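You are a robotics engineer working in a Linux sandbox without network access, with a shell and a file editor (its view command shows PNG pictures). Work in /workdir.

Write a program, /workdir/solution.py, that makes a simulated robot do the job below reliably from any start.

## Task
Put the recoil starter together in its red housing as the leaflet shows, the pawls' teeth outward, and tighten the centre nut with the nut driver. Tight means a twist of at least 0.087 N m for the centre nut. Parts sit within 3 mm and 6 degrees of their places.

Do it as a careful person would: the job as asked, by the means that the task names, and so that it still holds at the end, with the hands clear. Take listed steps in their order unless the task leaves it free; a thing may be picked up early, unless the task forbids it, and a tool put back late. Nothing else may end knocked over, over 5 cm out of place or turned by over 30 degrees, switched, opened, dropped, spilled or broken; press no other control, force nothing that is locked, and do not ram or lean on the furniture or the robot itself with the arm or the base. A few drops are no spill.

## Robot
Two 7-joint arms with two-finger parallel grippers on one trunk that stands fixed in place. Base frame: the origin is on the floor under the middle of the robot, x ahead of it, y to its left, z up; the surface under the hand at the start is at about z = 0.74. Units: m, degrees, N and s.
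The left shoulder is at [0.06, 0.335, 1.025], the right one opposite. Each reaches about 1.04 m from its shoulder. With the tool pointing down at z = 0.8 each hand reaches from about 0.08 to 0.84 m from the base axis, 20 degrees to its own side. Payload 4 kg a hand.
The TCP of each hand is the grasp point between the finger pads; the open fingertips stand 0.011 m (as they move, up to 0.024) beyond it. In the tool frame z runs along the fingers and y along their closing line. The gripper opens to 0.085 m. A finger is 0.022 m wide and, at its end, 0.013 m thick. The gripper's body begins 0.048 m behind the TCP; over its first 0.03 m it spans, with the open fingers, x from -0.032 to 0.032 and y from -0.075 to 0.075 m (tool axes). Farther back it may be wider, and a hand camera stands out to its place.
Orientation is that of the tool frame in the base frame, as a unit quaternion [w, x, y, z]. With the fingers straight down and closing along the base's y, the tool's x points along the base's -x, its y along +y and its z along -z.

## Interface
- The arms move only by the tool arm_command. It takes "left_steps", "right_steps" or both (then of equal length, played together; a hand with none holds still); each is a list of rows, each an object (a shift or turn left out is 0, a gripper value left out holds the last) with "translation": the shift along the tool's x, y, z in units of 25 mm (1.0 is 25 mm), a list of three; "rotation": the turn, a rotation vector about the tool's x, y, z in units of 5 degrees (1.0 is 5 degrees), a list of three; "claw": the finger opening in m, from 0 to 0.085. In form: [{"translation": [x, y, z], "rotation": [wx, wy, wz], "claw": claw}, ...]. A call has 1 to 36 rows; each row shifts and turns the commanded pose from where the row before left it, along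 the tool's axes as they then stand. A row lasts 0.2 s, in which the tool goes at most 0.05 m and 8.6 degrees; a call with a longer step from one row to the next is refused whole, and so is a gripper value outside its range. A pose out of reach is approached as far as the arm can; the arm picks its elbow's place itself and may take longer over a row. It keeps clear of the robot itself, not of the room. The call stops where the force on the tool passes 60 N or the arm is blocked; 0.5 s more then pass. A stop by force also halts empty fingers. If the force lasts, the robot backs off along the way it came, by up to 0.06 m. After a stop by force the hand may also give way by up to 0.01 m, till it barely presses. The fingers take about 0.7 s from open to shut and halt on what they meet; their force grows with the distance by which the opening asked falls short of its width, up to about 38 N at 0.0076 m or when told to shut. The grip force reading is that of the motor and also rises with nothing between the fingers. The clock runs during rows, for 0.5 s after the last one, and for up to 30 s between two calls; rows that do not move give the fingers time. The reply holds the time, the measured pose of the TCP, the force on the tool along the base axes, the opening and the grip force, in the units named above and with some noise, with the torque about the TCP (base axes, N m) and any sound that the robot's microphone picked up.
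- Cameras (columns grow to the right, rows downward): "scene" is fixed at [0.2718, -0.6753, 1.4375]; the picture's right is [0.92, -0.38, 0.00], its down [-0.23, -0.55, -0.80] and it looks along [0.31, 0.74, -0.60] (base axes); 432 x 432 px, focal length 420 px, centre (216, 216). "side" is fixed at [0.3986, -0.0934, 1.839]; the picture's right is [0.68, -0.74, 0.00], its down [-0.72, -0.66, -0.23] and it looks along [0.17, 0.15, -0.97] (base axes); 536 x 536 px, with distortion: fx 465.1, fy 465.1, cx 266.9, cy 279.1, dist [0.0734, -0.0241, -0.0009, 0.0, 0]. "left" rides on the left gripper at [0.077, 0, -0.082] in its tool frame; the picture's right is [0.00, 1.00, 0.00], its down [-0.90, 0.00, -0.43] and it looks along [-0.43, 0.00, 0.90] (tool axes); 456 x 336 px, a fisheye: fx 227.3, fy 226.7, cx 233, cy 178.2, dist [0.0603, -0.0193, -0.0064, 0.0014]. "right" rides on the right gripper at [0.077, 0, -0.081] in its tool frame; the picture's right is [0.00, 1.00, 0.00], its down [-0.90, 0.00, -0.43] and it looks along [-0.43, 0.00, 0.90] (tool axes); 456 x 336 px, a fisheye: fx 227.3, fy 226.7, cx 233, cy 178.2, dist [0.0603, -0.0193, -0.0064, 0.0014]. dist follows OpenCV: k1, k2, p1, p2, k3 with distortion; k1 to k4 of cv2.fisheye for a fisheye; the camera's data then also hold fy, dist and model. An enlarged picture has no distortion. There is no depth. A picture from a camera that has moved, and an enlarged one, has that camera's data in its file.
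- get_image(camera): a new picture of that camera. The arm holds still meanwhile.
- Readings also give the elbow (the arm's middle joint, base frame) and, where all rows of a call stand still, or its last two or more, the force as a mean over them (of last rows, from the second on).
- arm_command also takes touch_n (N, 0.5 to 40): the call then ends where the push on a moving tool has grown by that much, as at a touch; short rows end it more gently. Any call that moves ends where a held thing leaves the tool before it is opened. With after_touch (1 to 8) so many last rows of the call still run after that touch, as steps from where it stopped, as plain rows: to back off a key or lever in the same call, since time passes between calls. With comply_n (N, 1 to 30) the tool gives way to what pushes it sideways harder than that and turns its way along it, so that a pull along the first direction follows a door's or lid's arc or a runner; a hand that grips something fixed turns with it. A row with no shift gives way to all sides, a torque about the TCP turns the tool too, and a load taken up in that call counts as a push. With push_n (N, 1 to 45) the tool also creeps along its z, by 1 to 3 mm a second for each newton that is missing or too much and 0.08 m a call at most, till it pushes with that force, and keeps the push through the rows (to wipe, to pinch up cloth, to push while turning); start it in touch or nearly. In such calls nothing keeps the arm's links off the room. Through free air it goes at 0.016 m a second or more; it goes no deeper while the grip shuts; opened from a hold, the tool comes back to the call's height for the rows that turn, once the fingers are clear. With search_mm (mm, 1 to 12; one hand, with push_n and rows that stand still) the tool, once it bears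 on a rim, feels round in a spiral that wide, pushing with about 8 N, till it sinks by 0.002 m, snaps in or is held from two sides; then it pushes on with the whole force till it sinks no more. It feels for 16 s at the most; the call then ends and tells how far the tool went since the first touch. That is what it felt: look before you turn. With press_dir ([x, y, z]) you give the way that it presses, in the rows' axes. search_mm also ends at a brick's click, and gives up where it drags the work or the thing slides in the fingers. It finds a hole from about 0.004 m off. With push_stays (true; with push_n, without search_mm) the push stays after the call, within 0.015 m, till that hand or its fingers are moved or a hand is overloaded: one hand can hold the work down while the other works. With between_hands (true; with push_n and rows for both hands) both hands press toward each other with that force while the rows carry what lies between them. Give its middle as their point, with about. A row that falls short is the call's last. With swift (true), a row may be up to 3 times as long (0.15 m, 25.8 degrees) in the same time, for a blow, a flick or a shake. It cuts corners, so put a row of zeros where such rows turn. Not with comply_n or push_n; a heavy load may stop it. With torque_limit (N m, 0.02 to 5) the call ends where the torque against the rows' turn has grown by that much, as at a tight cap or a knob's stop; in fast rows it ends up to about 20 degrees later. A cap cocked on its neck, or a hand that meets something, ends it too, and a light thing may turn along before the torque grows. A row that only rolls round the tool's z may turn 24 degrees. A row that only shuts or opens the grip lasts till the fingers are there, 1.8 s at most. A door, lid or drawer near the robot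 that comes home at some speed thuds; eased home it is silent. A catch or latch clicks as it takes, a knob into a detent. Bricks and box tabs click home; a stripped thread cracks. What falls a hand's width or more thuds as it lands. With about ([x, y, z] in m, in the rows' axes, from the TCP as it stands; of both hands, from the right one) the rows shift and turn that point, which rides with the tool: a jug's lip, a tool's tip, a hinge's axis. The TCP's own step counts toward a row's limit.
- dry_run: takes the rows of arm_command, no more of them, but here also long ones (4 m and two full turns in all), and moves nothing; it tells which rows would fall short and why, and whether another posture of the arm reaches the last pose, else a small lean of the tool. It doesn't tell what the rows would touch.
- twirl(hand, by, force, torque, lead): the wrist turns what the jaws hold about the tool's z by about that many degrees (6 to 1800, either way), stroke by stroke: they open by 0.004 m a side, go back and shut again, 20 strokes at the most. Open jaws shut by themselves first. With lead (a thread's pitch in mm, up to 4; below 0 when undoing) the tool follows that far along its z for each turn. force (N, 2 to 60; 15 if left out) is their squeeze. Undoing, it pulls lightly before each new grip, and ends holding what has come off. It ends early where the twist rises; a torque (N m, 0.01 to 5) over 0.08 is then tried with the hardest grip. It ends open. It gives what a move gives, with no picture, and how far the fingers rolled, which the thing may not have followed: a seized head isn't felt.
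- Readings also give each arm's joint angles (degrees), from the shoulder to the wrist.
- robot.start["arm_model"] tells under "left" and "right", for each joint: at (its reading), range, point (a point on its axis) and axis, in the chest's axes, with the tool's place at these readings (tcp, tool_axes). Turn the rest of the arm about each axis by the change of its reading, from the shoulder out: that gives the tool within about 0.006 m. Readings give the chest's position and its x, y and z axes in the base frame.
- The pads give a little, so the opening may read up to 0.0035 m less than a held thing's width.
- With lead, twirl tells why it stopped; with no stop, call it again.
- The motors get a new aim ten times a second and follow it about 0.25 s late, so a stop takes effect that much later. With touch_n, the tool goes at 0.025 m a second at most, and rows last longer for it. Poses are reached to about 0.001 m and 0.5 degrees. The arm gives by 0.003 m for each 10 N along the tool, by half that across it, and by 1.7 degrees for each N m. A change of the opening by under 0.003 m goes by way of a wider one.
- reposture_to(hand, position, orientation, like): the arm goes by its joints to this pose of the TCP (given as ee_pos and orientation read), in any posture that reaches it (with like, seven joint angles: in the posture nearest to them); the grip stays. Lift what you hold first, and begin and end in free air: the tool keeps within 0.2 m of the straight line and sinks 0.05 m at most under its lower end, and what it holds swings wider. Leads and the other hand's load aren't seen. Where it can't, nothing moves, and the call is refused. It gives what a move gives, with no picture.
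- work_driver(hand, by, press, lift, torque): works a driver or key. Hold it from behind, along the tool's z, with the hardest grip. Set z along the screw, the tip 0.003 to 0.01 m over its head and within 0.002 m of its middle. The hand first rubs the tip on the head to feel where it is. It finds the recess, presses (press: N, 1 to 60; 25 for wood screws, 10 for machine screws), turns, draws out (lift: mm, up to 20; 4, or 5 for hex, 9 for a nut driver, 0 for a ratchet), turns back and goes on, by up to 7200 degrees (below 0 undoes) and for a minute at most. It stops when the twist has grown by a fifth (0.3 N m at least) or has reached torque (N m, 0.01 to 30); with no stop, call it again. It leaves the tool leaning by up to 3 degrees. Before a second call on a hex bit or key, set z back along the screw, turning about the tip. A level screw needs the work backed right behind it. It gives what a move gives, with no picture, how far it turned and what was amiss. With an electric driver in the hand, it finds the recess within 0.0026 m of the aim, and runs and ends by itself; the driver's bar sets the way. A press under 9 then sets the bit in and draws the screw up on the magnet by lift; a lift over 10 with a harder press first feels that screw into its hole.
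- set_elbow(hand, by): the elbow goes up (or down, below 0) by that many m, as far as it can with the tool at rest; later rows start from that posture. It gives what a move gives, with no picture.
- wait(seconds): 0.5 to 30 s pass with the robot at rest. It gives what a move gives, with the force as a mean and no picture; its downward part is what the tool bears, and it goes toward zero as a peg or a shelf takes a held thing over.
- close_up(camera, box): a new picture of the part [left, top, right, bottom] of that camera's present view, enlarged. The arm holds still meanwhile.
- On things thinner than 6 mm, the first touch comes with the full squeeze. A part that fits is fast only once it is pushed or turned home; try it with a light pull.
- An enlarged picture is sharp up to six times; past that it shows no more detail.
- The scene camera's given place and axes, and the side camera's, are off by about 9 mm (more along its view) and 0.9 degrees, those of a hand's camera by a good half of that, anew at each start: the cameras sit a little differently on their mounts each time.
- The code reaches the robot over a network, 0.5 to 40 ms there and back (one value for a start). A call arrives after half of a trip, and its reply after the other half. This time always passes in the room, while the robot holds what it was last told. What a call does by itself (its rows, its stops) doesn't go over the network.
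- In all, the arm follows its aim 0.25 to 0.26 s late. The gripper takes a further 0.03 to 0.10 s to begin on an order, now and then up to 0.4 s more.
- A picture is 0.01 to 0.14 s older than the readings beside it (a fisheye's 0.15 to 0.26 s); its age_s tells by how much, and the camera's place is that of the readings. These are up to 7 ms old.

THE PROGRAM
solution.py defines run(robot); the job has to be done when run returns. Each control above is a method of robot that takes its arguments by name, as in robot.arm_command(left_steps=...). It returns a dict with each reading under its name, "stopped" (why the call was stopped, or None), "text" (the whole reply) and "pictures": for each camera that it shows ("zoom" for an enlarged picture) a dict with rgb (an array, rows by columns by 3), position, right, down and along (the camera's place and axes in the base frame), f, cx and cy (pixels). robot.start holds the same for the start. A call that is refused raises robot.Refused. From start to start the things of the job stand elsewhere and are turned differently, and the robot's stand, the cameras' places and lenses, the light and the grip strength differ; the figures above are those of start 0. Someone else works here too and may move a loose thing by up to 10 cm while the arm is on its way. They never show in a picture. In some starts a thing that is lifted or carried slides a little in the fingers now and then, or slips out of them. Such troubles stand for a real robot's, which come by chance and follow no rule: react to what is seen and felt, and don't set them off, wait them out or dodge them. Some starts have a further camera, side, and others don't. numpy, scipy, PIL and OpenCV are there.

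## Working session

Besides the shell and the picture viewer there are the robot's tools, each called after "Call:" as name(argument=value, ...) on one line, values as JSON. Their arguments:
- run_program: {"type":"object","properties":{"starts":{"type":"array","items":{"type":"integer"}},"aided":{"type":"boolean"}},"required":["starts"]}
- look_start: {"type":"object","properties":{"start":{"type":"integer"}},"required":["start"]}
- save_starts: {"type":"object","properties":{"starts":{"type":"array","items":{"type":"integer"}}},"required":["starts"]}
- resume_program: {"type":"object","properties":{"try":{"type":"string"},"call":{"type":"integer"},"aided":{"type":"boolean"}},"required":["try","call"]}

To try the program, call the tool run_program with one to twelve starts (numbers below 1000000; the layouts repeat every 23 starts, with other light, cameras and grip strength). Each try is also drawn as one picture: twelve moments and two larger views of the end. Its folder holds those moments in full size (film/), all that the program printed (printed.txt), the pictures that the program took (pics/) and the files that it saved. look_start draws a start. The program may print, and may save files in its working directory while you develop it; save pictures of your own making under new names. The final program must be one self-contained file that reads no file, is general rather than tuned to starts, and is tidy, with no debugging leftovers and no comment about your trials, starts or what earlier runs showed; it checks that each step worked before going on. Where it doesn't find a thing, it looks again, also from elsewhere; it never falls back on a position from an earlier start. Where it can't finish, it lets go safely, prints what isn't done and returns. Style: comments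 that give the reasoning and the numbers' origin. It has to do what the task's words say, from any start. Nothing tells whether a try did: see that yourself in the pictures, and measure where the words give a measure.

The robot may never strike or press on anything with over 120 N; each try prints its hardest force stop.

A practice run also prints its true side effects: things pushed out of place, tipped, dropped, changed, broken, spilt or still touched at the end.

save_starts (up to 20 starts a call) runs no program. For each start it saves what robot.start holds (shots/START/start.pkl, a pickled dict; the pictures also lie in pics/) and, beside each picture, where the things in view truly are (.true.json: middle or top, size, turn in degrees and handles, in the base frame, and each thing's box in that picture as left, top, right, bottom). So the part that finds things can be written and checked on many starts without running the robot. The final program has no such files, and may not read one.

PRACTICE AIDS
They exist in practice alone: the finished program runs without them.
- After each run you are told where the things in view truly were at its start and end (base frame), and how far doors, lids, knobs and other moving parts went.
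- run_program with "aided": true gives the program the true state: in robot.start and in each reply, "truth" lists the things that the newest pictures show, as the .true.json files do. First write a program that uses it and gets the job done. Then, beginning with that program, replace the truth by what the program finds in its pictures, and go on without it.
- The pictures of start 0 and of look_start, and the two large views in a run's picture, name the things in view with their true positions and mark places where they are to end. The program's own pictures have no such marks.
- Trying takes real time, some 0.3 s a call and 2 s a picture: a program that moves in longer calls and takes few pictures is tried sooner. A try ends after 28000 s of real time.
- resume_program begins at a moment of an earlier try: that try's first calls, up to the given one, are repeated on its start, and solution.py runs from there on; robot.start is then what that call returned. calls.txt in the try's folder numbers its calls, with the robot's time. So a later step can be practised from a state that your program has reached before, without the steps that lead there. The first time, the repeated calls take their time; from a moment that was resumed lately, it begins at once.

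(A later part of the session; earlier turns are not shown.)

```bash
cd /workdir; cat src/a_head.py src/b_shapes.py
```

```text
"""Assembles the recoil starter as its leaflet shows and tightens the centre nut.

1. Both hand cameras are calibrated on the housing's vent slots, which also places the housing.
2. The table is surveyed, and whatever lies in the housing is taken out.
3. In the leaflet's order each part is measured, stood upright if need be, picked up, measured again in
   the fingers, fitted by touch and then looked at in its seat.
4. The nut is run down finger-tight. One hand then takes the nut driver by its neck and tightens the nut
   stroke by stroke, while the other hand's camera watches the socket. The driver goes back where it lay.

Lengths are in metres and angles in degrees; poses are 4 x 4 matrices in the base frame. The sizes of the
parts and of the gripper were measured in calibrated close-ups.
"""
import functools
import itertools
import math

import cv2
import numpy as np
from scipy.optimize import least_squares
from scipy.spatial import cKDTree
from scipy.spatial.transform import Rotation

MM = 0.001
X, Y, Z = np.eye(3)
DOWN = np.diag([-1.0, 1.0, -1.0])     # fingers down, closing along y, camera on the robot's side


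class Trouble(Exception):
    """A step has failed in a way that a fresh look and another try may mend."""


class GiveUp(Exception):
    """The job cannot be finished."""


# ---------------------------------------------------------------------------------------------- geometry

def unit(v):
    return v / (np.linalg.norm(v, axis=-1, keepdims=True) + 1e-12)


def turn(axis, degrees):
    return Rotation.from_rotvec(unit(np.asarray(axis, float)) * math.radians(degrees)).as_matrix()


def swing(a, b):
    """The shortest rotation that takes direction a to direction b."""
    axis = np.cross(a, b)
    if np.linalg.norm(axis) < 1e-9:
        axis = np.cross(a, X if abs(a[0]) < 0.9 else Y)
    return turn(axis, angle(a, b))


def angle(a, b):
    return math.degrees(math.atan2(np.linalg.norm(np.cross(a, b)), np.dot(a, b)))


def heading(v):
    return math.degrees(math.atan2(v[1], v[0]))


def wrap(degrees, period=360.0):
    return (degrees + period / 2) % period - period / 2


def rotvec(R):
    return Rotation.from_matrix(R).as_rotvec(degrees=True)


def frame(R=np.eye(3), p=(0, 0, 0)):
    T = np.eye(4)
    T[:3, :3], T[:3, 3] = R, p
    return T


def level(p, yaw=0.0):
    return frame(turn(Z, yaw), p)


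def inv(T):
    return frame(T[:3, :3].T, -T[:3, :3].T @ T[:3, 3])


def apply(T, points):
    return np.asarray(points) @ T[:3, :3].T + T[:3, 3]


def shifted(T, by):
    return frame(T[:3, :3], T[:3, 3] + by)


def turned(T, R, about):
    return frame(R @ T[:3, :3], about + R @ (T[:3, 3] - about))


def blend(A, B, s):
    R = Rotation.from_rotvec(s * rotvec(B[:3, :3] @ A[:3, :3].T), degrees=True).as_matrix()
    return frame(R @ A[:3, :3], A[:3, 3] + s * (B[:3, 3] - A[:3, 3]))


def flat_distance(a, b):
    return math.hypot(a[0] - b[0], a[1] - b[1])


# ------------------------------------------------------------------------------------------------ shapes
# Shapes are given in millimetres, with the origin under their middle and z up as assembled.

class Lathe:
    """A body of revolution about z, from (z, radius) pairs and the radius of its bore."""

    def __init__(self, profile, bore=0.0):
        self.z, self.r = np.array(profile, float).T * MM
        self.bore = bore * MM

    def distance(self, P):
        rho, z = np.hypot(P[..., 0], P[..., 1]), P[..., 2]
        d = np.maximum(rho - np.interp(z, self.z, self.r), np.maximum(self.z[0] - z, z - self.z[-1]))
        return np.maximum(d, self.bore - rho) if self.bore else d

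    def outline(self, eye, spacing):
        """Points and directions of the two lines along which a ray from the eye grazes the side."""
        n = max(2, round((self.z[-1] - self.z[0]) / spacing))
        z = self.z[0] + (np.arange(n) + 0.5) / n * (self.z[-1] - self.z[0])
        r = np.interp(z, self.z, self.r)
        slope = (np.interp(z + 0.1 * MM, self.z, self.r) - r) / (0.1 * MM)
        cosine = (r + slope * (eye[2] - z)) / (math.hypot(eye[0], eye[1]) + 1e-9)
        z, r, slope, cosine = (np.tile(v[np.abs(cosine) < 0.95], 2) for v in (z, r, slope, cosine))
        a = math.atan2(eye[1], eye[0]) + np.arccos(cosine) * np.repeat([1, -1], len(z) // 2)
        return (np.c_[r * np.cos(a), r * np.sin(a), z],
                unit(np.c_[slope * np.cos(a), slope * np.sin(a), np.ones(len(z))]))

    def skin(self):
        heights = np.linspace(self.z[0], self.z[-1], 2 + int((self.z[-1] - self.z[0]) / (4 * MM)))
        rings = [(np.interp(z, self.z, self.r), z) for z in heights]
        if self.bore:
            rings.append((self.bore, self.z[-1]))
        return np.vstack([sample(ring(r / MM, z / MM), 3 * MM)[0] for r, z in rings])


class Prism:
    """An upright prism on a convex polygon whose corners run anticlockwise."""

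    def __init__(self, polygon, bottom, top):
        self.polygon, self.bottom, self.top = np.array(polygon, float), bottom, top
        side = np.roll(self.polygon, -1, 0) - self.polygon
        self.normals = unit(np.c_[side[:, 1], -side[:, 0]])
        self.offsets = (self.normals * self.polygon).sum(1) * MM

    def distance(self, P):
        side = (P[..., :2] @ self.normals.T - self.offsets).max(-1)
        return np.maximum(side, np.maximum(self.bottom * MM - P[..., 2], P[..., 2] - self.top * MM))

    def edges(self):
        return ([loop(self.polygon, self.bottom), loop(self.polygon, self.top)]
                + [[(x, y, self.bottom), (x, y, self.top)] for x, y in self.polygon])

    def corners(self):
        return np.vstack([loop(self.polygon, self.bottom)[1:], loop(self.polygon, self.top)[1:]]) * MM

    def skin(self):
        return np.vstack([self.corners()] + [sample(edge, 3 * MM)[0] for edge in self.edges()])


def rectangle(length, width, x=0.0, y=0.0, yaw=0.0):
    corners = np.array([(-1, -1), (1, -1), (1, 1), (-1, 1)]) * (length / 2, width / 2) + (x, y)
    return corners @ turn(Z, yaw)[:2, :2].T


def regular(radius, sides):
    a = np.arange(sides) * 2 * math.pi / sides
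    return radius * np.c_[np.cos(a), np.sin(a)]


def loop(polygon, z):
    return np.array([(x, y, z) for x, y in [*polygon, polygon[0]]], float)


def ring(radius, z):
    return loop(regular(radius, 72), z)


def sample(line, spacing):
    """Evenly spaced points on a polyline, and its direction at each."""
    line = np.array(line, float) * MM
    step = np.diff(line, axis=0)
    ends = np.r_[0, np.cumsum(np.linalg.norm(step, axis=1))]
    n = max(round(ends[-1] / spacing), 12 if len(line) > 12 else 1)
    s = (np.arange(n) + 0.5) / n * ends[-1]
    i = np.searchsorted(ends, s) - 1
    return line[i] + unit(step[i]) * (s - ends[i])[:, None], unit(step[i])


class Rest:
    """A way in which a part can lie.

    down is the part's own direction that then points down, and period the yaw after which it looks the same
    (0 if it is round). A part that lies wrongly is next turned onto another side; it may be let go short of
    that by some degrees, as it topples the rest of the way."""

    def __init__(self, down, period=0, onto=None, short=0):
        self.down, self.period, self.onto, self.short = unit(np.array(down, float)), period, onto, short

    def rotations(self, step):
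        return [turn(Z, yaw) @ swing(self.down, -Z) for yaw in np.arange(0, max(self.period, 1), step)]


class Pinch:
    """A direction in which the fingers can close on a part, and the part's width that way.

    patch lies midway between the two faces that the pads meet, and ledge is the height of any wider portion
    under the pads. A rough pinch will do to move a part, but not to fit it."""

    def __init__(self, axis, width, xs, ys, zs, ledge=0, rough=False):
        self.axis, self.width, self.ledge, self.rough = axis, width * MM, ledge * MM, rough
        self.patch = np.array(list(itertools.product(xs, ys, zs)), float) * MM


def diameters(width, bottom, top, angles=range(0, 180, 10), **options):
    return [Pinch(turn(Z, a) @ X, width, [0], [0], np.linspace(bottom, top, 8), **options) for a in angles]


class Shape:
    """A rigid body: solids for hiding and collisions, and the edges that show in a picture."""

    def __init__(self, name, solids, edges, spacing, rests=(Rest(-Z),), pinches=()):
        self.name, self.solids, self.spacing, self.rests, self.pinches = name, solids, spacing * MM, rests, pinches
        self.points, self.directions = map(np.vstack, zip(*(sample(e, self.spacing) for e in edges)))
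        self.skin = np.vstack([solid.skin() for solid in solids])
        self.middle = (self.skin.min(0) + self.skin.max(0)) / 2
        self.radius = np.linalg.norm(self.skin - self.middle, axis=1).max()
        self.height = self.skin[:, 2].max()

    def distance(self, P):
        """Roughly the distance of points from the body, negative inside it."""
        return np.min([solid.distance(P) for solid in self.solids], axis=0)

    def hides(self, P, eye, steps):
        """Whether the body stands between points and the eye, all in its own frame."""
        path = P[:, None] + unit(eye - P)[:, None] * steps[:, None]
        return (self.distance(path) < -0.1 * MM).any(1)

    def seen(self, T, eye, blockers=()):
        """The edge points and their directions that an eye sees with the body at T."""
        own_eye = apply(inv(T), eye)
        parts = [(self.points, self.directions)]
        parts += [s.outline(own_eye, self.spacing) for s in self.solids if isinstance(s, Lathe)]
        P, D = map(np.vstack, zip(*parts))
        keep = ~self.hides(P, own_eye, np.geomspace(0.4 * MM, 2 * self.radius, 14))
        P, D = apply(T, P[keep]), D[keep] @ T[:3, :3].T
        for shape, pose in blockers:
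            keep = ~shape.hides(apply(inv(pose), P), apply(inv(pose), eye), np.arange(2, 90, 2) * MM)
            P, D = P[keep], D[keep]
        return P, D

    def attitudes(self, step, leaning=False):
        """The rotations in which the body may lie flat, or those in which it may lean on something."""
        flat = [R for rest in self.rests for R in rest.rotations(step)]
        if not leaning:
            return flat
        tilts = [(14, 45), (28, 30), (42, 30), (56, 30)] if len(flat) < 50 else [(25, 60)]
        return [turn(turn(Z, a) @ X, tilt) @ R for tilt, apart in tilts for a in range(0, 360, apart) for R in flat]

    def centre(self, T):
        return apply(T, self.middle)

    def lowest(self, T):
        return apply(T, self.skin)[:, 2].min()

    def resting(self, R, point, floor):
        """The pose with rotation R that has its middle over a point and stands on a floor."""
        T = frame(R, np.asarray(point) - R @ self.middle)
        return shifted(T, Z * (floor - self.lowest(T)))


def tube(name, radius, bore, height, spacing, coils=(), **options):
    circles = [(radius, 0), (radius, height), (bore, 0), (bore, height)] + [(radius, z) for z in coils]
    return Shape(name, [Lathe([(0, radius), (height, radius)], bore)], [ring(*c) for c in circles], spacing, **options)


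# The sizes are those of the edges as they show; the edges are bevelled by about 0.3 mm.
# A disc that lies upside down topples right way up once it has been turned 25 degrees past standing on its edge.
EITHER_WAY_UP = [Rest(-Z), Rest(Z, onto=-Z, short=65)]
CASSETTE = tube('spring cassette', 29, 7.7, 12, 3, rests=EITHER_WAY_UP,
                pinches=[*diameters(58, 3.5, 12), *diameters(58, 0, 8.5, rough=True)])
COILS = Shape('coils', CASSETTE.solids, [ring(radius, 12) for radius in (14, 18, 22)], 3)      # on the cassette's top
BLUE_WASHER = tube('blue washer', 16.9, 7.7, 4.9, 2, pinches=diameters(33.8, 1.5, 4.9))
STEEL_WASHER = tube('steel washer', 10.7, 3.35, 1.9, 1.5, pinches=diameters(21.4, 0, 1.9))
SPRING = tube('friction spring', 10.1, 8, 12, 1.5, coils=[6], rests=[Rest(-Z), Rest(Y, 180, onto=-Z, short=25)],
              pinches=[*diameters(20.2, 2, 10), Pinch(Z, 12, [-8, 0, 8], [-4, 0, 4], [6], rough=True)])
PLATE = Shape('guide plate', [Lathe([(0, 33.7), (2.3, 33.7)], 3.5), Lathe([(2.3, 13.7), (12, 13.7)], 3.5)],
              [ring(33.7, 0), ring(33.7, 2.3), ring(13.7, 2.3), ring(13.7, 12), ring(3.5, 12), ring(3.5, 0)], 3,
              rests=EITHER_WAY_UP, pinches=[*diameters(27.4, 5.5, 12, ledge=2.3), *diameters(67.4, 0, 2.3, rough=True)])

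NUT_BODY = Prism(regular(5.6, 6), 0, 4.7)       # M6: 10 mm across the flats, corners on x
NUT = Shape('centre nut', [NUT_BODY], NUT_BODY.edges() + [ring(3.45, 0), ring(3.45, 4.7)], 0.9,
            rests=[Rest(-Z, 60), Rest(Y, 180, onto=-Z, short=30)],
            pinches=[*diameters(9.8, 0, 4.7, (30, 90, 150)), *diameters(11.2, 0, 4.7, rough=True),
                     Pinch(Z, 4.7, [-3, 3], [-3, 0, 3], [2.35], rough=True)])

POCKET_X, POCKET_DEPTH = 27, 5.5                # the pockets lie on the reel's x axis
REEL_BLOCK = Prism(rectangle(79.8, 47.6), 16, 29.8)
REEL = Shape('rope reel', [Lathe([(0, 69.8), (16, 69.8)], 7.7), REEL_BLOCK],
             [ring(69.8, 0), ring(69.8, 16), ring(7.7, 29.8), *REEL_BLOCK.edges(),
              *(loop(rectangle(11.6, 25.5, x), 29.8) for x in (POCKET_X, -POCKET_X))], 3, rests=[Rest(-Z, 180)],
             pinches=[Pinch(Y, 47.6, [-8, 0, 8], [0], [20, 24, 28], ledge=16)])

# The pawl is a bar along y, rounded at -y. Its tooth points along x and is flush with the bar's top.
# It stays upright only if it is set down squarely, but topples safely onto its broad back.
PAWL_BAR = Prism([(4.8, 11.9), (-4.8, 11.9), (-4.8, -9.4), (-4.1, -11.2), (-2.3, -11.9), (2.3, -11.9), (4.1, -11.2),
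                  (4.8, -9.4)], 0, 14.9)
PAWL_TOOTH = Prism([(4, 11.9), (4, -2.7), (4.8, -2.7), (14.7, 11.9)], 6.8, 14.9)
PAWL = Shape('pawl', [PAWL_BAR, PAWL_TOOTH],
             [loop(PAWL_BAR.polygon, 0), loop([*PAWL_BAR.polygon[1:], *PAWL_TOOTH.polygon[2:]], 14.9),
              [(4.8, 11.9, 0), (4.8, 11.9, 6.8), (14.7, 11.9, 6.8), (4.8, -2.7, 6.8)],
              [(14.7, 11.9, 6.8), (14.7, 11.9, 14.9)], [(-4.8, 11.9, 0), (-4.8, 11.9, 14.9)]], 1.5,
             rests=[Rest(-Z, 360), Rest(-X, 360, onto=-Z, short=6), Rest(Z, 360, onto=-X, short=25),
                    Rest(Y, 360, onto=-X, short=30), Rest(-Y, 360, onto=-X, short=30),
                    Rest((0.91, -0.41, 0), 360, onto=Y, short=28), Rest((0.57, 0, -0.82), 360, onto=-Z, short=0)],
             pinches=[Pinch(Y, 23.8, [-2, 0, 2], [0], range(1, 15)),
                      Pinch(Z, 14.9, [-4, 0, 4], range(-10, 11, 2), [7.45], rough=True),
                      Pinch(X, 9.6, [0], [-9, -7.5, -6], range(2, 15, 2), rough=True),
                      *(Pinch(turn(Z, -a) @ X, 19.5 * math.cos(math.radians(a)), [-4.8, 14.7], [11.9], range(8, 15),
                              rough=True) for a in (4, 14, 22))])        # from the corner to the tooth's tip

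# The driver's origin is the mouth of its socket; z runs to the end of the handle, which is 34 mm wide and
# 30 mm high as it lies. It rests on the socket and the handle, so its axis rises by 2.5 degrees.
SOCKET_PROFILE = [(0, 7.3), (22.5, 7.3), (28.5, 3.1)]
SOCKET = Shape('socket', [Lathe(SOCKET_PROFILE)], [ring(r, z) for z, r in SOCKET_PROFILE], 0.9)
DRIVER = Shape('nut driver', [Lathe([*SOCKET_PROFILE, (125.5, 3.1)]),
                              Lathe([(125.5, 8), (127.5, 11.5), (132.5, 13.2), (146.5, 12.3), (160.5, 15), (175.5, 16.5),
                                     (215.5, 16.8), (222.5, 16), (227.5, 13), (230.5, 7)])],
               [ring(7.3, 0), ring(8, 125.5), ring(9, 230)], 2.5, rests=[Rest((1, 0, -0.04), 360)])

# Heights on the housing count from the table top, and one ear points along -x.
FLOOR, POST_TOP, STUD_TOP = 16, 72, 96
SLOT_RADIUS, SLOT_HEIGHT = 56 * MM, 16 * MM   # 18 dark slots, the first at 10 degrees
BOARD = Prism(rectangle(199, 229), 0, 12)
EARS = [Prism(rectangle(17, 18, 90, 0, a), 12, 42) for a in (60, 180, 300)]
HOUSING = Shape('housing', [BOARD, *EARS, Lathe([(12, 82), (FLOOR, 82)]), Lathe([(FLOOR, 82), (42, 82)], 79.5),
                            Lathe([(FLOOR, 7), (70, 7), (POST_TOP, 5.4)]), Lathe([(POST_TOP, 3), (STUD_TOP, 3)])],
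                [*(edge for solid in (BOARD, *EARS) for edge in solid.edges()),
                 *(loop(rectangle(27.5, 5, 56, 0, a), FLOOR) for a in range(10, 360, 20)),
                 *(ring(*circle) for circle in ((82, 12), (82, 42), (79.5, 42), (79.5, FLOOR), (7, FLOOR), (7, 70)))], 4)
SCREWS = np.vstack([loop(rectangle(177, 206), 12)[1:], loop(regular(93, 6)[1::2], 42)[1:]]) * MM

# The holder is a board with two ribs along y, on which the washers lie, and a peg.
HOLDER_BOARD = Prism(rectangle(200, 180), 0, 16)
HOLDER_RIBS = [Prism(rectangle(8, 36, -60, 50), 16, 24), Prism(rectangle(8, 36, 0, 50), 16, 24),
               Prism(regular(6, 8) + (60, 50), 16, 24)]
HOLDER = Shape('holder', [HOLDER_BOARD, *HOLDER_RIBS],
               HOLDER_BOARD.edges() + [loop(rib.polygon, z) for rib in HOLDER_RIBS for z in (16, 24)], 4,
               rests=[Rest(-Z, 360)])

# The leaflet is an A3 sheet that rises along x from its lower edge, which is the y axis.
LEAFLET_SLOPE = 60
LEAFLET_SHEET = Prism(rectangle(297, 420, 148.5), -150, 0)
LEAFLET = Shape('leaflet', [LEAFLET_SHEET], [[(60, -210, 0), (0, -210, 0), (0, 210, 0), (60, 210, 0)]], 5)


def tip_length(opening):
    """How far the fingertips stand beyond the TCP; they swing on an arc as they open."""
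    return float(np.interp(opening, [0, 0.022, 0.034, 0.045, 0.058, 0.07, 0.085],
                           [0.0241, 0.024, 0.023, 0.0217, 0.0191, 0.0161, 0.0108]))


def gripper_boxes(width, play=0.0):
    """The gripper as boxes in the tool frame (rows of x0, x1, y0, y1, z0, z1), the eight of the fingers first.

    They take in the room that each finger needs to open by play."""
    y, out, tip = width / 2 / MM, (width / 2 + play) / MM, tip_length(width) / MM
    finger = [(-11, 11, y, out + 7.5, tip - 5, tip), (-11, 11, y, out + 13.5, tip - 42, tip - 5),
              (-19, 19, y, out + 33, tip - 62, tip - 42), (-20, 20, y, 76, -95, tip - 58)]
    mirrored = [(x0, x1, -y1, -y0, z0, z1) for x0, x1, y0, y1, z0, z1 in finger]
    body = [(-32, 32, -45, 45, -100, -46.5), (-46, 46, -46, 46, -330, -100), (-63, -38, -18, 18, -122, -83),
            (40, 100, -17, 17, -125, -81), (40, 82, -52, 52, -172, -140)]
    return np.array(finger + mirrored + body) * MM


class Fingers:
    """The two fingers at some opening, as something that hides edges from the hand's camera."""

    def __init__(self, opening):
        self.boxes = gripper_boxes(opening)[[0, 1, 2, 4, 5, 6]] + np.tile([-0.7 * MM, 0.7 * MM], 3)

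    def distance(self, P):
        return box_distance(P, self.boxes)

    hides = Shape.hides


def box_corners(boxes):
    return boxes[:, list(itertools.product((0, 1), (2, 3), (4, 5)))].reshape(-1, 3)


def box_distance(P, boxes):
    beyond = np.maximum(boxes[:, 0::2] - P[..., None, :], P[..., None, :] - boxes[:, 1::2])
    return (np.linalg.norm(np.maximum(beyond, 0), axis=-1) + np.minimum(beyond.max(-1), 0)).min(-1)
```

```bash
cd /workdir; cat src/c_view.py
```

```text
# ------------------------------------------------------------------------------------------------ vision

class View:
    """A picture with its lens and the camera's pose (x right, y down, z along the view)."""

    def __init__(self, picture, pose):
        self.rgb = np.asarray(picture['rgb'])[..., :3]
        self.focal = np.array([picture['f'], picture.get('fy', picture['f'])], float)
        self.principal = np.array([picture['cx'], picture['cy']], float)
        self.fisheye = picture['dist'] if picture.get('model') == 'fisheye' else None
        self.pose, self.eye = pose, pose[:3, 3]
        self.fields = {}

    def _bend(self, theta):
        return theta * (1 + sum(k * theta ** (2 * i + 2) for i, k in enumerate(self.fisheye)))

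    def project(self, P):
        v = (np.asarray(P) - self.eye) @ self.pose[:3, :3]
        if self.fisheye is None:
            return self.principal + self.focal * v[..., :2] / np.maximum(v[..., 2:], 1e-3)
        rho = np.linalg.norm(v[..., :2], axis=-1, keepdims=True) + 1e-12
        return self.principal + self.focal * v[..., :2] / rho * self._bend(np.arctan2(rho, v[..., 2:]))

    def ray(self, uv):
        v = (np.asarray(uv, float) - self.principal) / self.focal
        if self.fisheye is not None:
            rho = np.linalg.norm(v, axis=-1, keepdims=True) + 1e-12
            theta = np.linspace(0, 1.4, 200)
            v = v / rho * np.tan(np.interp(rho, self._bend(theta), theta))
        return unit(np.concatenate([v, np.ones_like(v[..., :1])], -1) @ self.pose[:3, :3].T)

    def on_level(self, uv, z):
        ray = self.ray(uv)
        return self.eye + ray * (z - self.eye[2]) / np.minimum(ray[..., 2:], -0.05)

    def inside(self, uv, margin=2):
        return ((uv >= margin) & (uv < np.array(self.rgb.shape[1::-1]) - 1 - margin)).all(-1)

    def scale(self, point):
        """Pixels per metre at a point."""
        return self.focal[0] / max(np.dot(point - self.eye, self.pose[:3, 2]), 0.02)

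    def plan(self, centre, half, pixel):
        """The picture as it falls on the level square round a point, and each pixel's place there."""
        g = np.arange(-half, half, pixel)
        P = np.dstack([*np.meshgrid(centre[0] + g, centre[1] + g), np.full((len(g), len(g)), centre[2])])
        smooth = cv2.GaussianBlur(self.rgb, (0, 0), 0.4 * pixel * self.scale(centre))
        return lookup(smooth, self.project(P)), P

    def tones(self):
        return tones(self.rgb, 0.8)

    def field(self, blur):
        blur = round(max(blur, 0.8) * 4) / 4
        if blur not in self.fields:
            self.fields[blur] = edge_field(self.rgb, blur)
        return self.fields[blur]

    def edges(self, shape, T, blockers=()):
        """A shape's visible edge points, with their pixels and their normals in the picture."""
        P, D = shape.seen(T, self.eye, blockers)
        uv = self.project(P)
        along = self.project(P + 0.1 * MM * D) - uv
        return P, uv, unit(np.c_[along[:, 1], -along[:, 0]])


LYING = [2 * MM, 2 * MM, 0.02 * MM, 0.03, 0.03, 5]        # the slack of a thing that lies on a known level
FAINT_EDGE = 0.02       # the table's brush marks and the cameras' grain stay below this step per blur radius


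def lookup(image, uv):
    uv = np.asarray(uv, np.float32)
    return cv2.remap(image, uv[..., 0], uv[..., 1], cv2.INTER_LINEAR)


def tones(rgb, blur):
    """The smoothed picture on a logarithmic scale, on which an edge's step hardly depends on the light."""
    return cv2.GaussianBlur(np.log(rgb.astype(np.float32) + 25), (0, 0), blur)


def edge_field(rgb, blur):
    """Edge directions as doubled-angle vectors: about 1 long on a clear edge and 0 on a plain surface."""
    smooth = tones(rgb, 0.8 * blur)
    gx, gy = (cv2.Sobel(smooth, cv2.CV_32F, i, 1 - i, scale=blur / 8) for i in (1, 0))
    xx, xy, yy = (cv2.GaussianBlur((a * b).mean(2), (0, 0), 0.6 * blur) for a, b in ((gx, gx), (gx, gy), (gy, gy)))
    return np.dstack([xx - yy, 2 * xy]) / (xx + yy + FAINT_EDGE ** 2)[..., None]


def doubled(normals):
    return np.c_[normals[:, 0] ** 2 - normals[:, 1] ** 2, 2 * normals[:, 0] * normals[:, 1]]


def agreement(shape, T, views, blockers=(), tolerance=0.3 * MM):
    """How well the pictures' edges follow a shape's: 0 for chance, 1 for a clear edge all along."""
    scores = []
    for view in views:
        _, uv, normals = view.edges(shape, T, blockers)
        keep = view.inside(uv)
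        if keep.sum() < 8:
            scores.append(0.0)
            continue
        field = view.field(tolerance * view.scale(shape.centre(T)))
        scores.append((lookup(field, uv[None, keep])[0] * doubled(normals[keep])).sum(1).mean())
    return float(np.mean(scores))


def novelty(shape, T, view, known, tolerance):
    """Like agreement, but it does not count edges that run along known ones (their pixels and normals)."""
    _, uv, normals = view.edges(shape, T)
    scale = view.scale(shape.centre(T))
    scores = (lookup(view.field(tolerance * scale), uv[None])[0] * doubled(normals)).sum(1)
    near = (np.abs(known[0] - uv.mean(0)) < 1.5 * shape.radius * scale).all(1)
    apart, across = (uv[:, None] - known[0][near]) / scale, known[1][near]
    explained = ((np.abs((apart * across).sum(2)) < tolerance + 0.8 * MM) & (np.abs(normals @ across.T) > 0.8)
                 & (np.linalg.norm(apart, axis=2) < tolerance + 2.5 * MM)).any(1)
    return float((scores * view.inside(uv) * np.where(explained, 0.25, 1)).mean())


# What sets the small parts off from table, wood and housing: orange, bright metal, blue and black.
TINTS = {PAWL: lambda r, g, b: 2 * np.minimum(r - g, g - b), NUT: lambda r, g, b: b,
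         STEEL_WASHER: lambda r, g, b: 0.5 * b, BLUE_WASHER: lambda r, g, b: 0.5 * (b - r),
         SPRING: lambda r, g, b: -0.4 * r}


def standout(shape, T, view):
    """A bonus of up to 0.3 for a part that has more of its own tint than anything round it."""
    if shape not in TINTS:
        return 0.0
    centre = shape.centre(T)
    uv = view.project(centre)
    body = view.project(apply(T, shape.skin)) - uv
    around = regular((shape.radius + 2.5 * MM) * view.scale(centre), 24)
    inner, outer = (np.percentile(TINTS[shape](*lookup(view.tones, uv + spots[None])[0].T), 92)
                    for spots in (np.vstack([0.45 * body, 0.85 * body]), around))
    return float(np.clip(inner - outer, -0.3, 0.3))


def search(shape, poses, view, reach, tolerance, blockers=()):
    """Slides the edges of each pose over the picture, level and up to reach to every side.

    Returns a map of the agreement for each pose, and the shift that each cell of the maps stands for."""
    outlines = [view.edges(shape, T, blockers) for T in poses]
    points = np.vstack([P for P, _, _ in outlines] + [poses[0][:3, 3]])
    height = np.median(points[:, 2])
    centre = view.on_level(view.project(points.mean(0)), height)
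    pixel = tolerance / 1.5
    spots = [(view.on_level(uv, height) - centre)[:, :2] / pixel for _, uv, _ in outlines]
    size, n = int(np.abs(np.vstack(spots)).max(initial=0)) + 2, round(reach / pixel)
    image, places = view.plan(centre, (size + n + 0.25) * pixel, pixel)
    field = edge_field(image, 1.5) * view.inside(view.project(places), 2 + 3 * tolerance * view.scale(centre))[..., None]
    maps, field = [], cv2.split(field.astype(np.float32))
    for (_, uv, normals), spot in zip(outlines, spots):
        along = (view.on_level(uv + normals[:, ::-1] * (1, -1), height) - centre)[:, :2] / pixel - spot
        template = np.zeros((2 * size + 1, 2 * size + 1, 2), np.float32)
        u, v = np.round(spot + size).astype(int).T
        np.add.at(template, (v, u), -doubled(unit(along)) / max(len(uv), 20))
        maps.append(sum(cv2.matchTemplate(f, t, cv2.TM_CCORR) for f, t in zip(field, cv2.split(template))))
    return np.array(maps), places[size:-size, size:-size] - centre


def fit(shape, T, views, slack, reach=1.5 * MM, blockers=(), axes=np.eye(3)):
    """Refines a pose until the shape's edges lie on the pictures' edges.

    slack tells how far the pose may be off along (metres) and about (degrees) each of the axes."""
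    stiffness = 1 / np.r_[slack[:3], np.radians(slack[3:])] ** 2
    moved = np.zeros(6)
    images = [tones(view.rgb, max(0.8, 0.15 * MM * view.scale(shape.centre(T)))) for view in views]
    for width in np.geomspace(reach, 0.35 * MM, 7):
        centre = shape.centre(T)
        rows, misses, weights = [], [], []
        for view, image in zip(views, images):
            P, uv, normals = view.edges(shape, T, blockers)
            keep = view.inside(uv, 4)
            if keep.sum() < 4:
                continue
            P, uv, normals = P[keep], uv[keep], normals[keep]
            span = max(width * view.scale(centre), 1.5)
            offsets = np.arange(-round(4 * span) - 2, round(4 * span) + 3) / 2
            across = uv[:, None] + offsets[:, None] * normals[:, None]
            sideways = 1.5 * normals[:, None, ::-1] * (1, -1)
            profile = sum(lookup(image, across + k * sideways) for k in (-1, 0, 1)) / 3
            step = np.linalg.norm(profile[:, 4:] - profile[:, :-4], axis=2)
            offsets = offsets[2:-2]
            # Of the steps along each normal, the clear and near one is taken.
            crest = (step >= np.roll(step, 1, 1)) & (step >= np.roll(step, -1, 1))
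            merit = crest * step / (step + 0.15) * np.exp(-0.5 * (offsets / span) ** 2)
            pick = merit[:, 1:-1].argmax(1) + 1
            left, top, right = (step[np.arange(len(P)), pick + k] for k in (-1, 0, 1))
            found = offsets[pick] + np.clip(0.25 * (right - left) / np.maximum(2 * top - left - right, 1e-6), -.25, .25)
            slope = np.stack([((view.project(P + MM * a) - uv) * normals).sum(1) / MM for a in np.eye(3)], 1)
            size = np.linalg.norm(slope, axis=1)
            rows.append(np.c_[slope @ axes, np.cross(P - centre, slope) @ axes] / size[:, None])
            misses.append(found / size)
            weights.append(merit.any(1) * top / (top + 0.08))
        if not rows:
            break
        J, miss, weight = np.vstack(rows), np.concatenate(misses), np.concatenate(weights)
        change = np.zeros(6)
        for _ in range(4):      # an edge is taken to be good to 0.5 mm, as neighbouring points err together
            w = weight / (1 + ((miss - J @ change) / (0.6 * width)) ** 2) / (0.5 * MM) ** 2
            change = np.linalg.solve((J.T * w) @ J + np.diag(stiffness), (J.T * w) @ miss - stiffness * moved)
        moved += change
        T = shifted(turned(T, Rotation.from_rotvec(axes @ change[3:]).as_matrix(), centre), axes @ change[:3])
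    return T


def best_fit(shape, starts, views, enough, slack, reach=1.5 * MM, blockers=(), axes=np.eye(3)):
    """Fits from one start after another, the likeliest first, till one agrees enough. Returns (agreement, pose)."""
    best = (-1.0, None)
    for start in starts:
        pose = fit(shape, start, views, slack, reach, blockers, axes)
        score = agreement(shape, pose, views, blockers)
        if score > best[0] + 0.01:
            best = score, pose
        if score > enough:
            break
    return best


def refine(shape, T, views, reach, twist, blockers=()):
    """Refines the pose of a thing whose height is known, and which may be off by reach and by twist degrees."""
    step = math.degrees(1.5 * MM / shape.radius)
    poses = [turned(T, turn(Z, k * step), shape.centre(T)) for k in range(-int(twist / step), int(twist / step) + 1)]
    searches = [search(shape, poses, view, reach, 0.9 * MM, blockers) for view in views]
    shifts = searches[0][1]
    total = sum(maps for maps, _ in searches) - 0.05 * np.linalg.norm(shifts, axis=2) / reach
    k, i, j = np.unravel_index(total.argmax(), total.shape)
    return fit(shape, shifted(poses[k], shifts[i, j]), views, LYING, blockers=blockers)


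def locate(shape, poses, views, reach, tolerance, tilt, blockers=()):
    """Finds which of some poses a thing has, and where, in pictures from two sides. Returns (agreement, pose) pairs.

    The poses may be off by reach to every side and tilted by some degrees; their height does not matter."""
    centres = np.array([shape.centre(T) for T in poses])
    scores, spots = 0, []
    for view in views:
        maps, shifts = search(shape, poses, view, reach, tolerance, blockers)
        maps = (maps - 0.05 * np.linalg.norm(shifts, axis=2) / reach).reshape(len(poses), -1)      # of twins, the nearer
        scores = scores + maps.max(1)
        spots.append(view.project(centres + shifts.reshape(-1, 3)[maps.argmax(1)]))
    results = [(0.0, poses[0])]
    for i in np.argsort(-scores)[:5]:
        T = shifted(poses[i], triangulate(views, [uv[i] for uv in spots]) - centres[i])
        if abs(T[2, 3] - poses[i][2, 3]) < 70 * MM:
            T = fit(shape, T, views, [3 * MM] * 3 + [tilt, tilt, 10], 2.1 * tolerance, blockers)
            # A few edges would agree by chance, so most of the thing has to be in sight.
            shown, whole = (sum(len(shape.seen(T, view.eye, b)[0]) for view in views) for b in (blockers, ()))
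            results.append((agreement(shape, T, views, blockers) * min(1.0, shown / (0.7 * whole)), T))
    return results


def triangulate(views, pixels):
    A, b = np.zeros((3, 3)), np.zeros(3)
    for view, uv in zip(views, pixels):
        ray = view.ray(uv)
        across = np.eye(3) - np.outer(ray, ray)
        A, b = A + across, b + across @ view.eye
    return np.linalg.lstsq(A, b, rcond=None)[0]


def channels(rgb):
    return cv2.split(cv2.GaussianBlur(rgb.astype(np.float32), (0, 0), 0.8))


def is_red(rgb):
    r, g, b = channels(rgb)
    return (r - g > 0.28 * r + 4) & (b > g - 0.07 * r)


def is_warm(rgb):
    """Orange, also where glare has paled it to the colour of wood."""
    r, g, b = channels(rgb)
    return (r - b > 0.27 * r) & (r - g > 0.1 * r) & (g > b)


def blobs(mask):
    """The connected patches of a mask, largest first."""
    count, labels, stats, _ = cv2.connectedComponentsWithStats(mask.astype(np.uint8), connectivity=4)
    order = sorted(range(1, count), key=lambda i: -stats[i, cv2.CC_STAT_AREA])
    return [labels == i for i in order[:40] if stats[i, cv2.CC_STAT_AREA] > 8]


def pixels(mask):
    return np.argwhere(mask)[:, ::-1].astype(float)
```

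```bash
cd /workdir; cat src/d_hand.py
```

```text
# ------------------------------------------------------------------------------------------------- hands

WRIST_TO_TCP = 0.31
UPPER_ARM, FOREARM = 0.421, 0.314
ARM_REACH = 0.727       # shoulder to wrist, leaving the elbow bent by some 17 degrees
# A hand's roll counts from where its camera faces the shoulder and grows as the camera swings inward.
# The last joint ends near 0 and 350, so all work keeps to this range and never crosses its ends.
ROLL_RANGE = (10, 325)
POSTURE = [0, 20, -30, 85, 10, 80, 140]      # joint angles with the elbow up and the wrist unwound
ROW_SHIFT, ROW_TURN = 0.04, 8.0
STILL_ROWS = 3          # a picture matches the readings only once the arm has stood for this long


class Link:
    """The robot and its latest readings."""

    def __init__(self, robot):
        self.robot, self.readings = robot, robot.start

    def call(self, control, **arguments):
        try:
            reply = getattr(self.robot, control)(**arguments)
        except self.robot.Refused as refusal:
            raise Trouble(f'{control} was refused: {refusal}') from None
        if 'left_ee_pos' in reply:
            self.readings = reply
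        return reply


def camera_axes(picture):
    u, _, v = np.linalg.svd(np.array([picture['right'], picture['down'], picture['along']], float).T)
    return u @ v


def rows_between(poses):
    steps = [inv(a) @ b for a, b in zip(poses, poses[1:])]
    return [{'translation': (step[:3, 3] / 0.025).tolist(), 'rotation': (rotvec(step[:3, :3]) / 5).tolist()}
            for step in steps]


class Hand:
    def __init__(self, link, side):
        start = link.readings
        self.link, self.side, self.sign = link, side, 1 if side == 'left' else -1
        self.shoulder = np.array(start['chest position']) + start['arm_model'][side]['point'][1]
        self.aim = self.pose                    # the commanded pose, from which the rows count
        self.grip = None                        # how it holds a part, while it does
        self.astray = False                     # whether the arm has run into a joint's end or the like
        self.lens = start['pictures'][side]
        axes = camera_axes(self.lens)
        self.camera_turn = self.aim[:3, :3].T @ axes
        # The camera's true pose, relative to the TCP and the reported camera axes. Calibration corrects it.
        self.mount = frame(p=axes.T @ (self.lens['position'] - self.aim[:3, 3]))

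    @property
    def pose(self):
        w, x, y, z = self.link.readings[self.side + '_orientation']
        return frame(Rotation.from_quat([x, y, z, w]).as_matrix(), self.link.readings[self.side + '_ee_pos'])

    @property
    def opening(self):
        return self.link.readings[self.side + '_grip_width']

    @property
    def force(self):
        readings = self.link.readings
        return np.array(readings.get(self.side + '_mean force', readings[self.side + '_contact_force']))

    # ---- what the arm can do

    def outward(self, point):
        return unit((point - self.shoulder) * (1, 1, 0))

    def bearing(self, T):
        return heading(T[:3, 3] - WRIST_TO_TCP * T[:3, 2] - self.shoulder)

    def roll(self, T):
        upright = swing(T[:3, 2], -Z) @ T[:3, :3]
        return (self.sign * (heading(-upright[:, 0]) - self.bearing(T)) + 15) % 360 - 15

    def orientation(self, point, roll, lean=0.0):
        """The tool's axes for working at a point, with the fingers leaning away from the shoulder."""
        out = self.outward(point)
        return turn(np.cross(out, Z), lean) @ turn(Z, heading(out) + self.sign * roll) @ DOWN

    def reaches(self, T):
        arm = T[:3, 3] - WRIST_TO_TCP * T[:3, 2] - self.shoulder
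        length = np.linalg.norm(arm)
        if not 0.3 < length < ARM_REACH or not ROLL_RANGE[0] <= self.roll(T) <= ROLL_RANGE[1]:
            return False
        dip = math.acos((FOREARM ** 2 + length ** 2 - UPPER_ARM ** 2) / (2 * FOREARM * length))
        forearm = turn(np.cross(Z, arm), 0.6 * math.degrees(dip)) @ arm      # the elbow is up and somewhat out
        return angle(forearm, T[:3, 2]) < 108       # the wrist bends by 117 degrees at most

    # ---- moving

    def path(self, start, end, shift=ROW_SHIFT, turn_by=ROW_TURN):
        """Poses from start to end that roll the way round which the last joint allows."""
        yaws = [self.bearing(T) + self.sign * self.roll(T) for T in (start, end)]
        leans = [frame(swing(-Z, T[:3, 2]), T[:3, 3]) for T in (start, end)]
        turning = abs(yaws[1] - yaws[0]) + np.linalg.norm(rotvec(leans[0][:3, :3].T @ leans[1][:3, :3]))
        n = max(1, math.ceil(np.linalg.norm(end[:3, 3] - start[:3, 3]) / shift), math.ceil(turning / turn_by))
        return [blend(*leans, s) @ frame(turn(Z, yaws[0] + s * (yaws[1] - yaws[0])) @ DOWN)
                for s in np.arange(1, n + 1) / n]

    def rows(self, waypoints, shift=ROW_SHIFT, turn_by=ROW_TURN):
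        poses = [self.aim]
        for waypoint in waypoints:
            if np.abs(waypoint - poses[-1]).max() > 1e-6 or waypoint is waypoints[-1]:
                poses += self.path(poses[-1], waypoint, shift, turn_by)
        return rows_between(poses)

    def command(self, rows, **options):
        return self.link.call('arm_command', **{self.side + '_steps': rows}, **options)

    def follow(self, poses, **options):
        """Steps from pose to pose while in touch with the work. Returns why it stopped early, or None."""
        stopped = self.command(rows_between([self.pose, *poses]), **options)['stopped']
        self.aim = self.pose
        return stopped

    def move(self, *waypoints, opening=None, still=0, shift=ROW_SHIFT, touch=None):
        """Goes through the waypoints. With touch (N) it tells whether a touch ended the move early."""
        rows = self.rows(waypoints, shift) + [{} for _ in range(still)]
        if opening is not None:
            rows[0]['claw'] = float(np.clip(opening, 0, 0.085))
        for i in range(0, len(rows), 36):
            stopped = self.command(rows[i:i + 36], **({'touch_n': touch} if touch else {}))['stopped']
            if stopped:
                self.aim = self.pose
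                if touch and 'as much as was asked' in stopped:
                    return True
                raise Trouble(f'the {self.side} hand {stopped}')
        miss = inv(waypoints[-1]) @ self.pose
        if np.linalg.norm(miss[:3, 3]) > 8 * MM or np.linalg.norm(rotvec(miss[:3, :3])) > 5:
            log('short', self.link.readings['text'][:600], self.link.readings[self.side + '_joint angles'], waypoints[-1].round(3).tolist())
            self.aim, self.astray = self.pose, True
            raise Trouble(f'the {self.side} hand fell short')
        # The readings scatter by 0.5 mm round the commanded pose; a part of the difference is real drift.
        self.aim = blend(waypoints[-1], self.pose, 0.3)
        return False

    def nudge(self, by, touch=None, shift=4 * MM):
        """A short straight move. Counted from the measured pose, it takes out the joints' backlash."""
        return self.move(shifted(self.aim, by), touch=touch, shift=shift)

    def unwind(self, T):
        """Goes to a pose in free air by the joints, and so into the usual posture."""
        x, y, z, w = Rotation.from_matrix(T[:3, :3]).as_quat().tolist()
        self.link.call('reposture_to', hand=self.side, position=T[:3, 3].tolist(), orientation=[w, x, y, z], like=POSTURE)
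        self.aim, self.astray = self.pose, False

    def ease_wrist(self):
        """Rolls the last joint a third of the way back to the middle of its range."""
        roll = -self.sign * self.link.readings[self.side + '_joint angles'][6] / 3      # the arms are mirror images
        self.follow([self.pose @ frame(turn(Z, roll * k / 4)) for k in range(1, 5)])

    def set_opening(self, opening):
        self.command([{'claw': float(np.clip(opening, 0, 0.085))}])

    # ---- looking

    def camera(self, T):
        return frame(T[:3, :3] @ self.camera_turn, T[:3, 3]) @ self.mount

    def viewpoint(self, point, distance, roll, aside=0.0, slant=18.0, lean=0):
        """A pose that shows a point slant degrees off the tool's axis, where the fingers don't cover it."""
        eye = self.camera(np.eye(4))[:3, 3]
        sight = unit(np.array([-math.tan(math.radians(slant)), math.tan(math.radians(aside)), 1]))
        for leaning, rolled in itertools.product(range(lean, 50, 3), (roll, roll + 10, roll + 20)):
            R = self.orientation(point, rolled, leaning)
            T = frame(R, point - R @ (eye + distance * sight))
            if self.reaches(T):
                return T
        return None

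    def look(self, point, radius=None):
        """A picture from the hand's camera: all of it, or enlarged to some radius round a point."""
        if radius is None:
            picture = self.link.call('get_image', camera=self.side)['pictures'][self.side]
        else:
            wide = View(self.lens, self.camera(self.pose))
            size = np.array(wide.rgb.shape[1::-1])
            half = wide.focal[0] * math.atan(radius / np.linalg.norm(point - wide.eye))
            half = float(np.clip(half, size[0] / 12, size[1] / 2))      # sharp up to six times
            middle = np.clip(wide.project(point), half, size - half)
            box = [round(v) for v in (*(middle - half), *(middle + half))]
            picture = self.link.call('close_up', camera=self.side, box=box)['pictures']['zoom']
        reported = frame(camera_axes(picture), self.pose[:3, 3])
        view = View(picture, reported @ self.mount)
        view.reported, view.target, view.radius = reported, point, radius
        return view


def slot_pixels(view, middle):
    """Where a view shows the middles of the housing's slots, their angles round the post, and its foot."""
    image, places = view.plan(middle, 0.1, 0.4 * MM)
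    r, g, _ = channels(image)
    around = cv2.morphologyEx(r - g, cv2.MORPH_CLOSE, np.ones((23, 23), np.uint8))
    centres = []
    for blob in blobs((r - g < 0.5 * around) & (around > 12)):
        width, length = np.sqrt(12 * np.abs(np.linalg.eigvalsh(np.cov(places[blob][:, :2].T))))
        if 3.5 * MM < width < 7 * MM and 25 * MM < length < 31 * MM:        # a whole slot is 5 x 28 mm
            centres.append(places[blob].mean(0))
    if len(centres) < 9:
        return None
    centres = np.array(centres)
    circle = least_squares(lambda c: np.linalg.norm(centres[:, :2] - c[:2], axis=1) - c[2],
                           [*middle[:2], SLOT_RADIUS], loss='soft_l1', f_scale=MM, x_scale=MM)
    centres = centres[np.abs(circle.fun) < 1.5 * MM]
    if len(centres) < 9 or abs(circle.x[2] - SLOT_RADIUS) > 6 * MM:
        return None
    spokes = centres[:, :2] - circle.x[:2]
    return view.project(centres), np.arctan2(spokes[:, 1], spokes[:, 0]), np.r_[circle.x[:2], middle[2]]


def calibrate(sightings):
    """Fits the hands' camera mounts and the slot circle to (hand, view, pixels, angles, foot) sightings.

    Returns the circle's middle, the heading of one slot, and the typical miss in pixels."""
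    hands = list(dict.fromkeys(hand for hand, *_ in sightings))
    phase = np.angle(np.exp(18j * np.concatenate([s[3] for s in sightings])).mean()) / 18
    pitch = math.radians(20)

    def mount(hand, x):
        change = x[4 + 6 * hands.index(hand):][:6]
        return hand.mount @ frame(Rotation.from_rotvec(change[3:]).as_matrix(), change[:3])

    def misses(x):
        result = []
        for hand, view, uv, angles, _ in sightings:
            a = np.round((angles - phase) / pitch) * pitch + x[3]
            view.pose = view.reported @ mount(hand, x)
            view.eye = view.pose[:3, 3]
            result.append(view.project(x[:3] + SLOT_RADIUS * np.c_[np.cos(a), np.sin(a), 0 * a]) - uv)
        return np.concatenate(result).ravel()

    start = np.r_[np.mean([s[4] for s in sightings], axis=0), phase, np.zeros(6 * len(hands))]
    best = least_squares(misses, start, loss='soft_l1', f_scale=0.3, x_scale=MM).x
    miss = np.median(np.abs(misses(best)))
    for hand in hands:
        hand.mount = mount(hand, best)
    return best[:3], math.degrees(best[3]), miss
```

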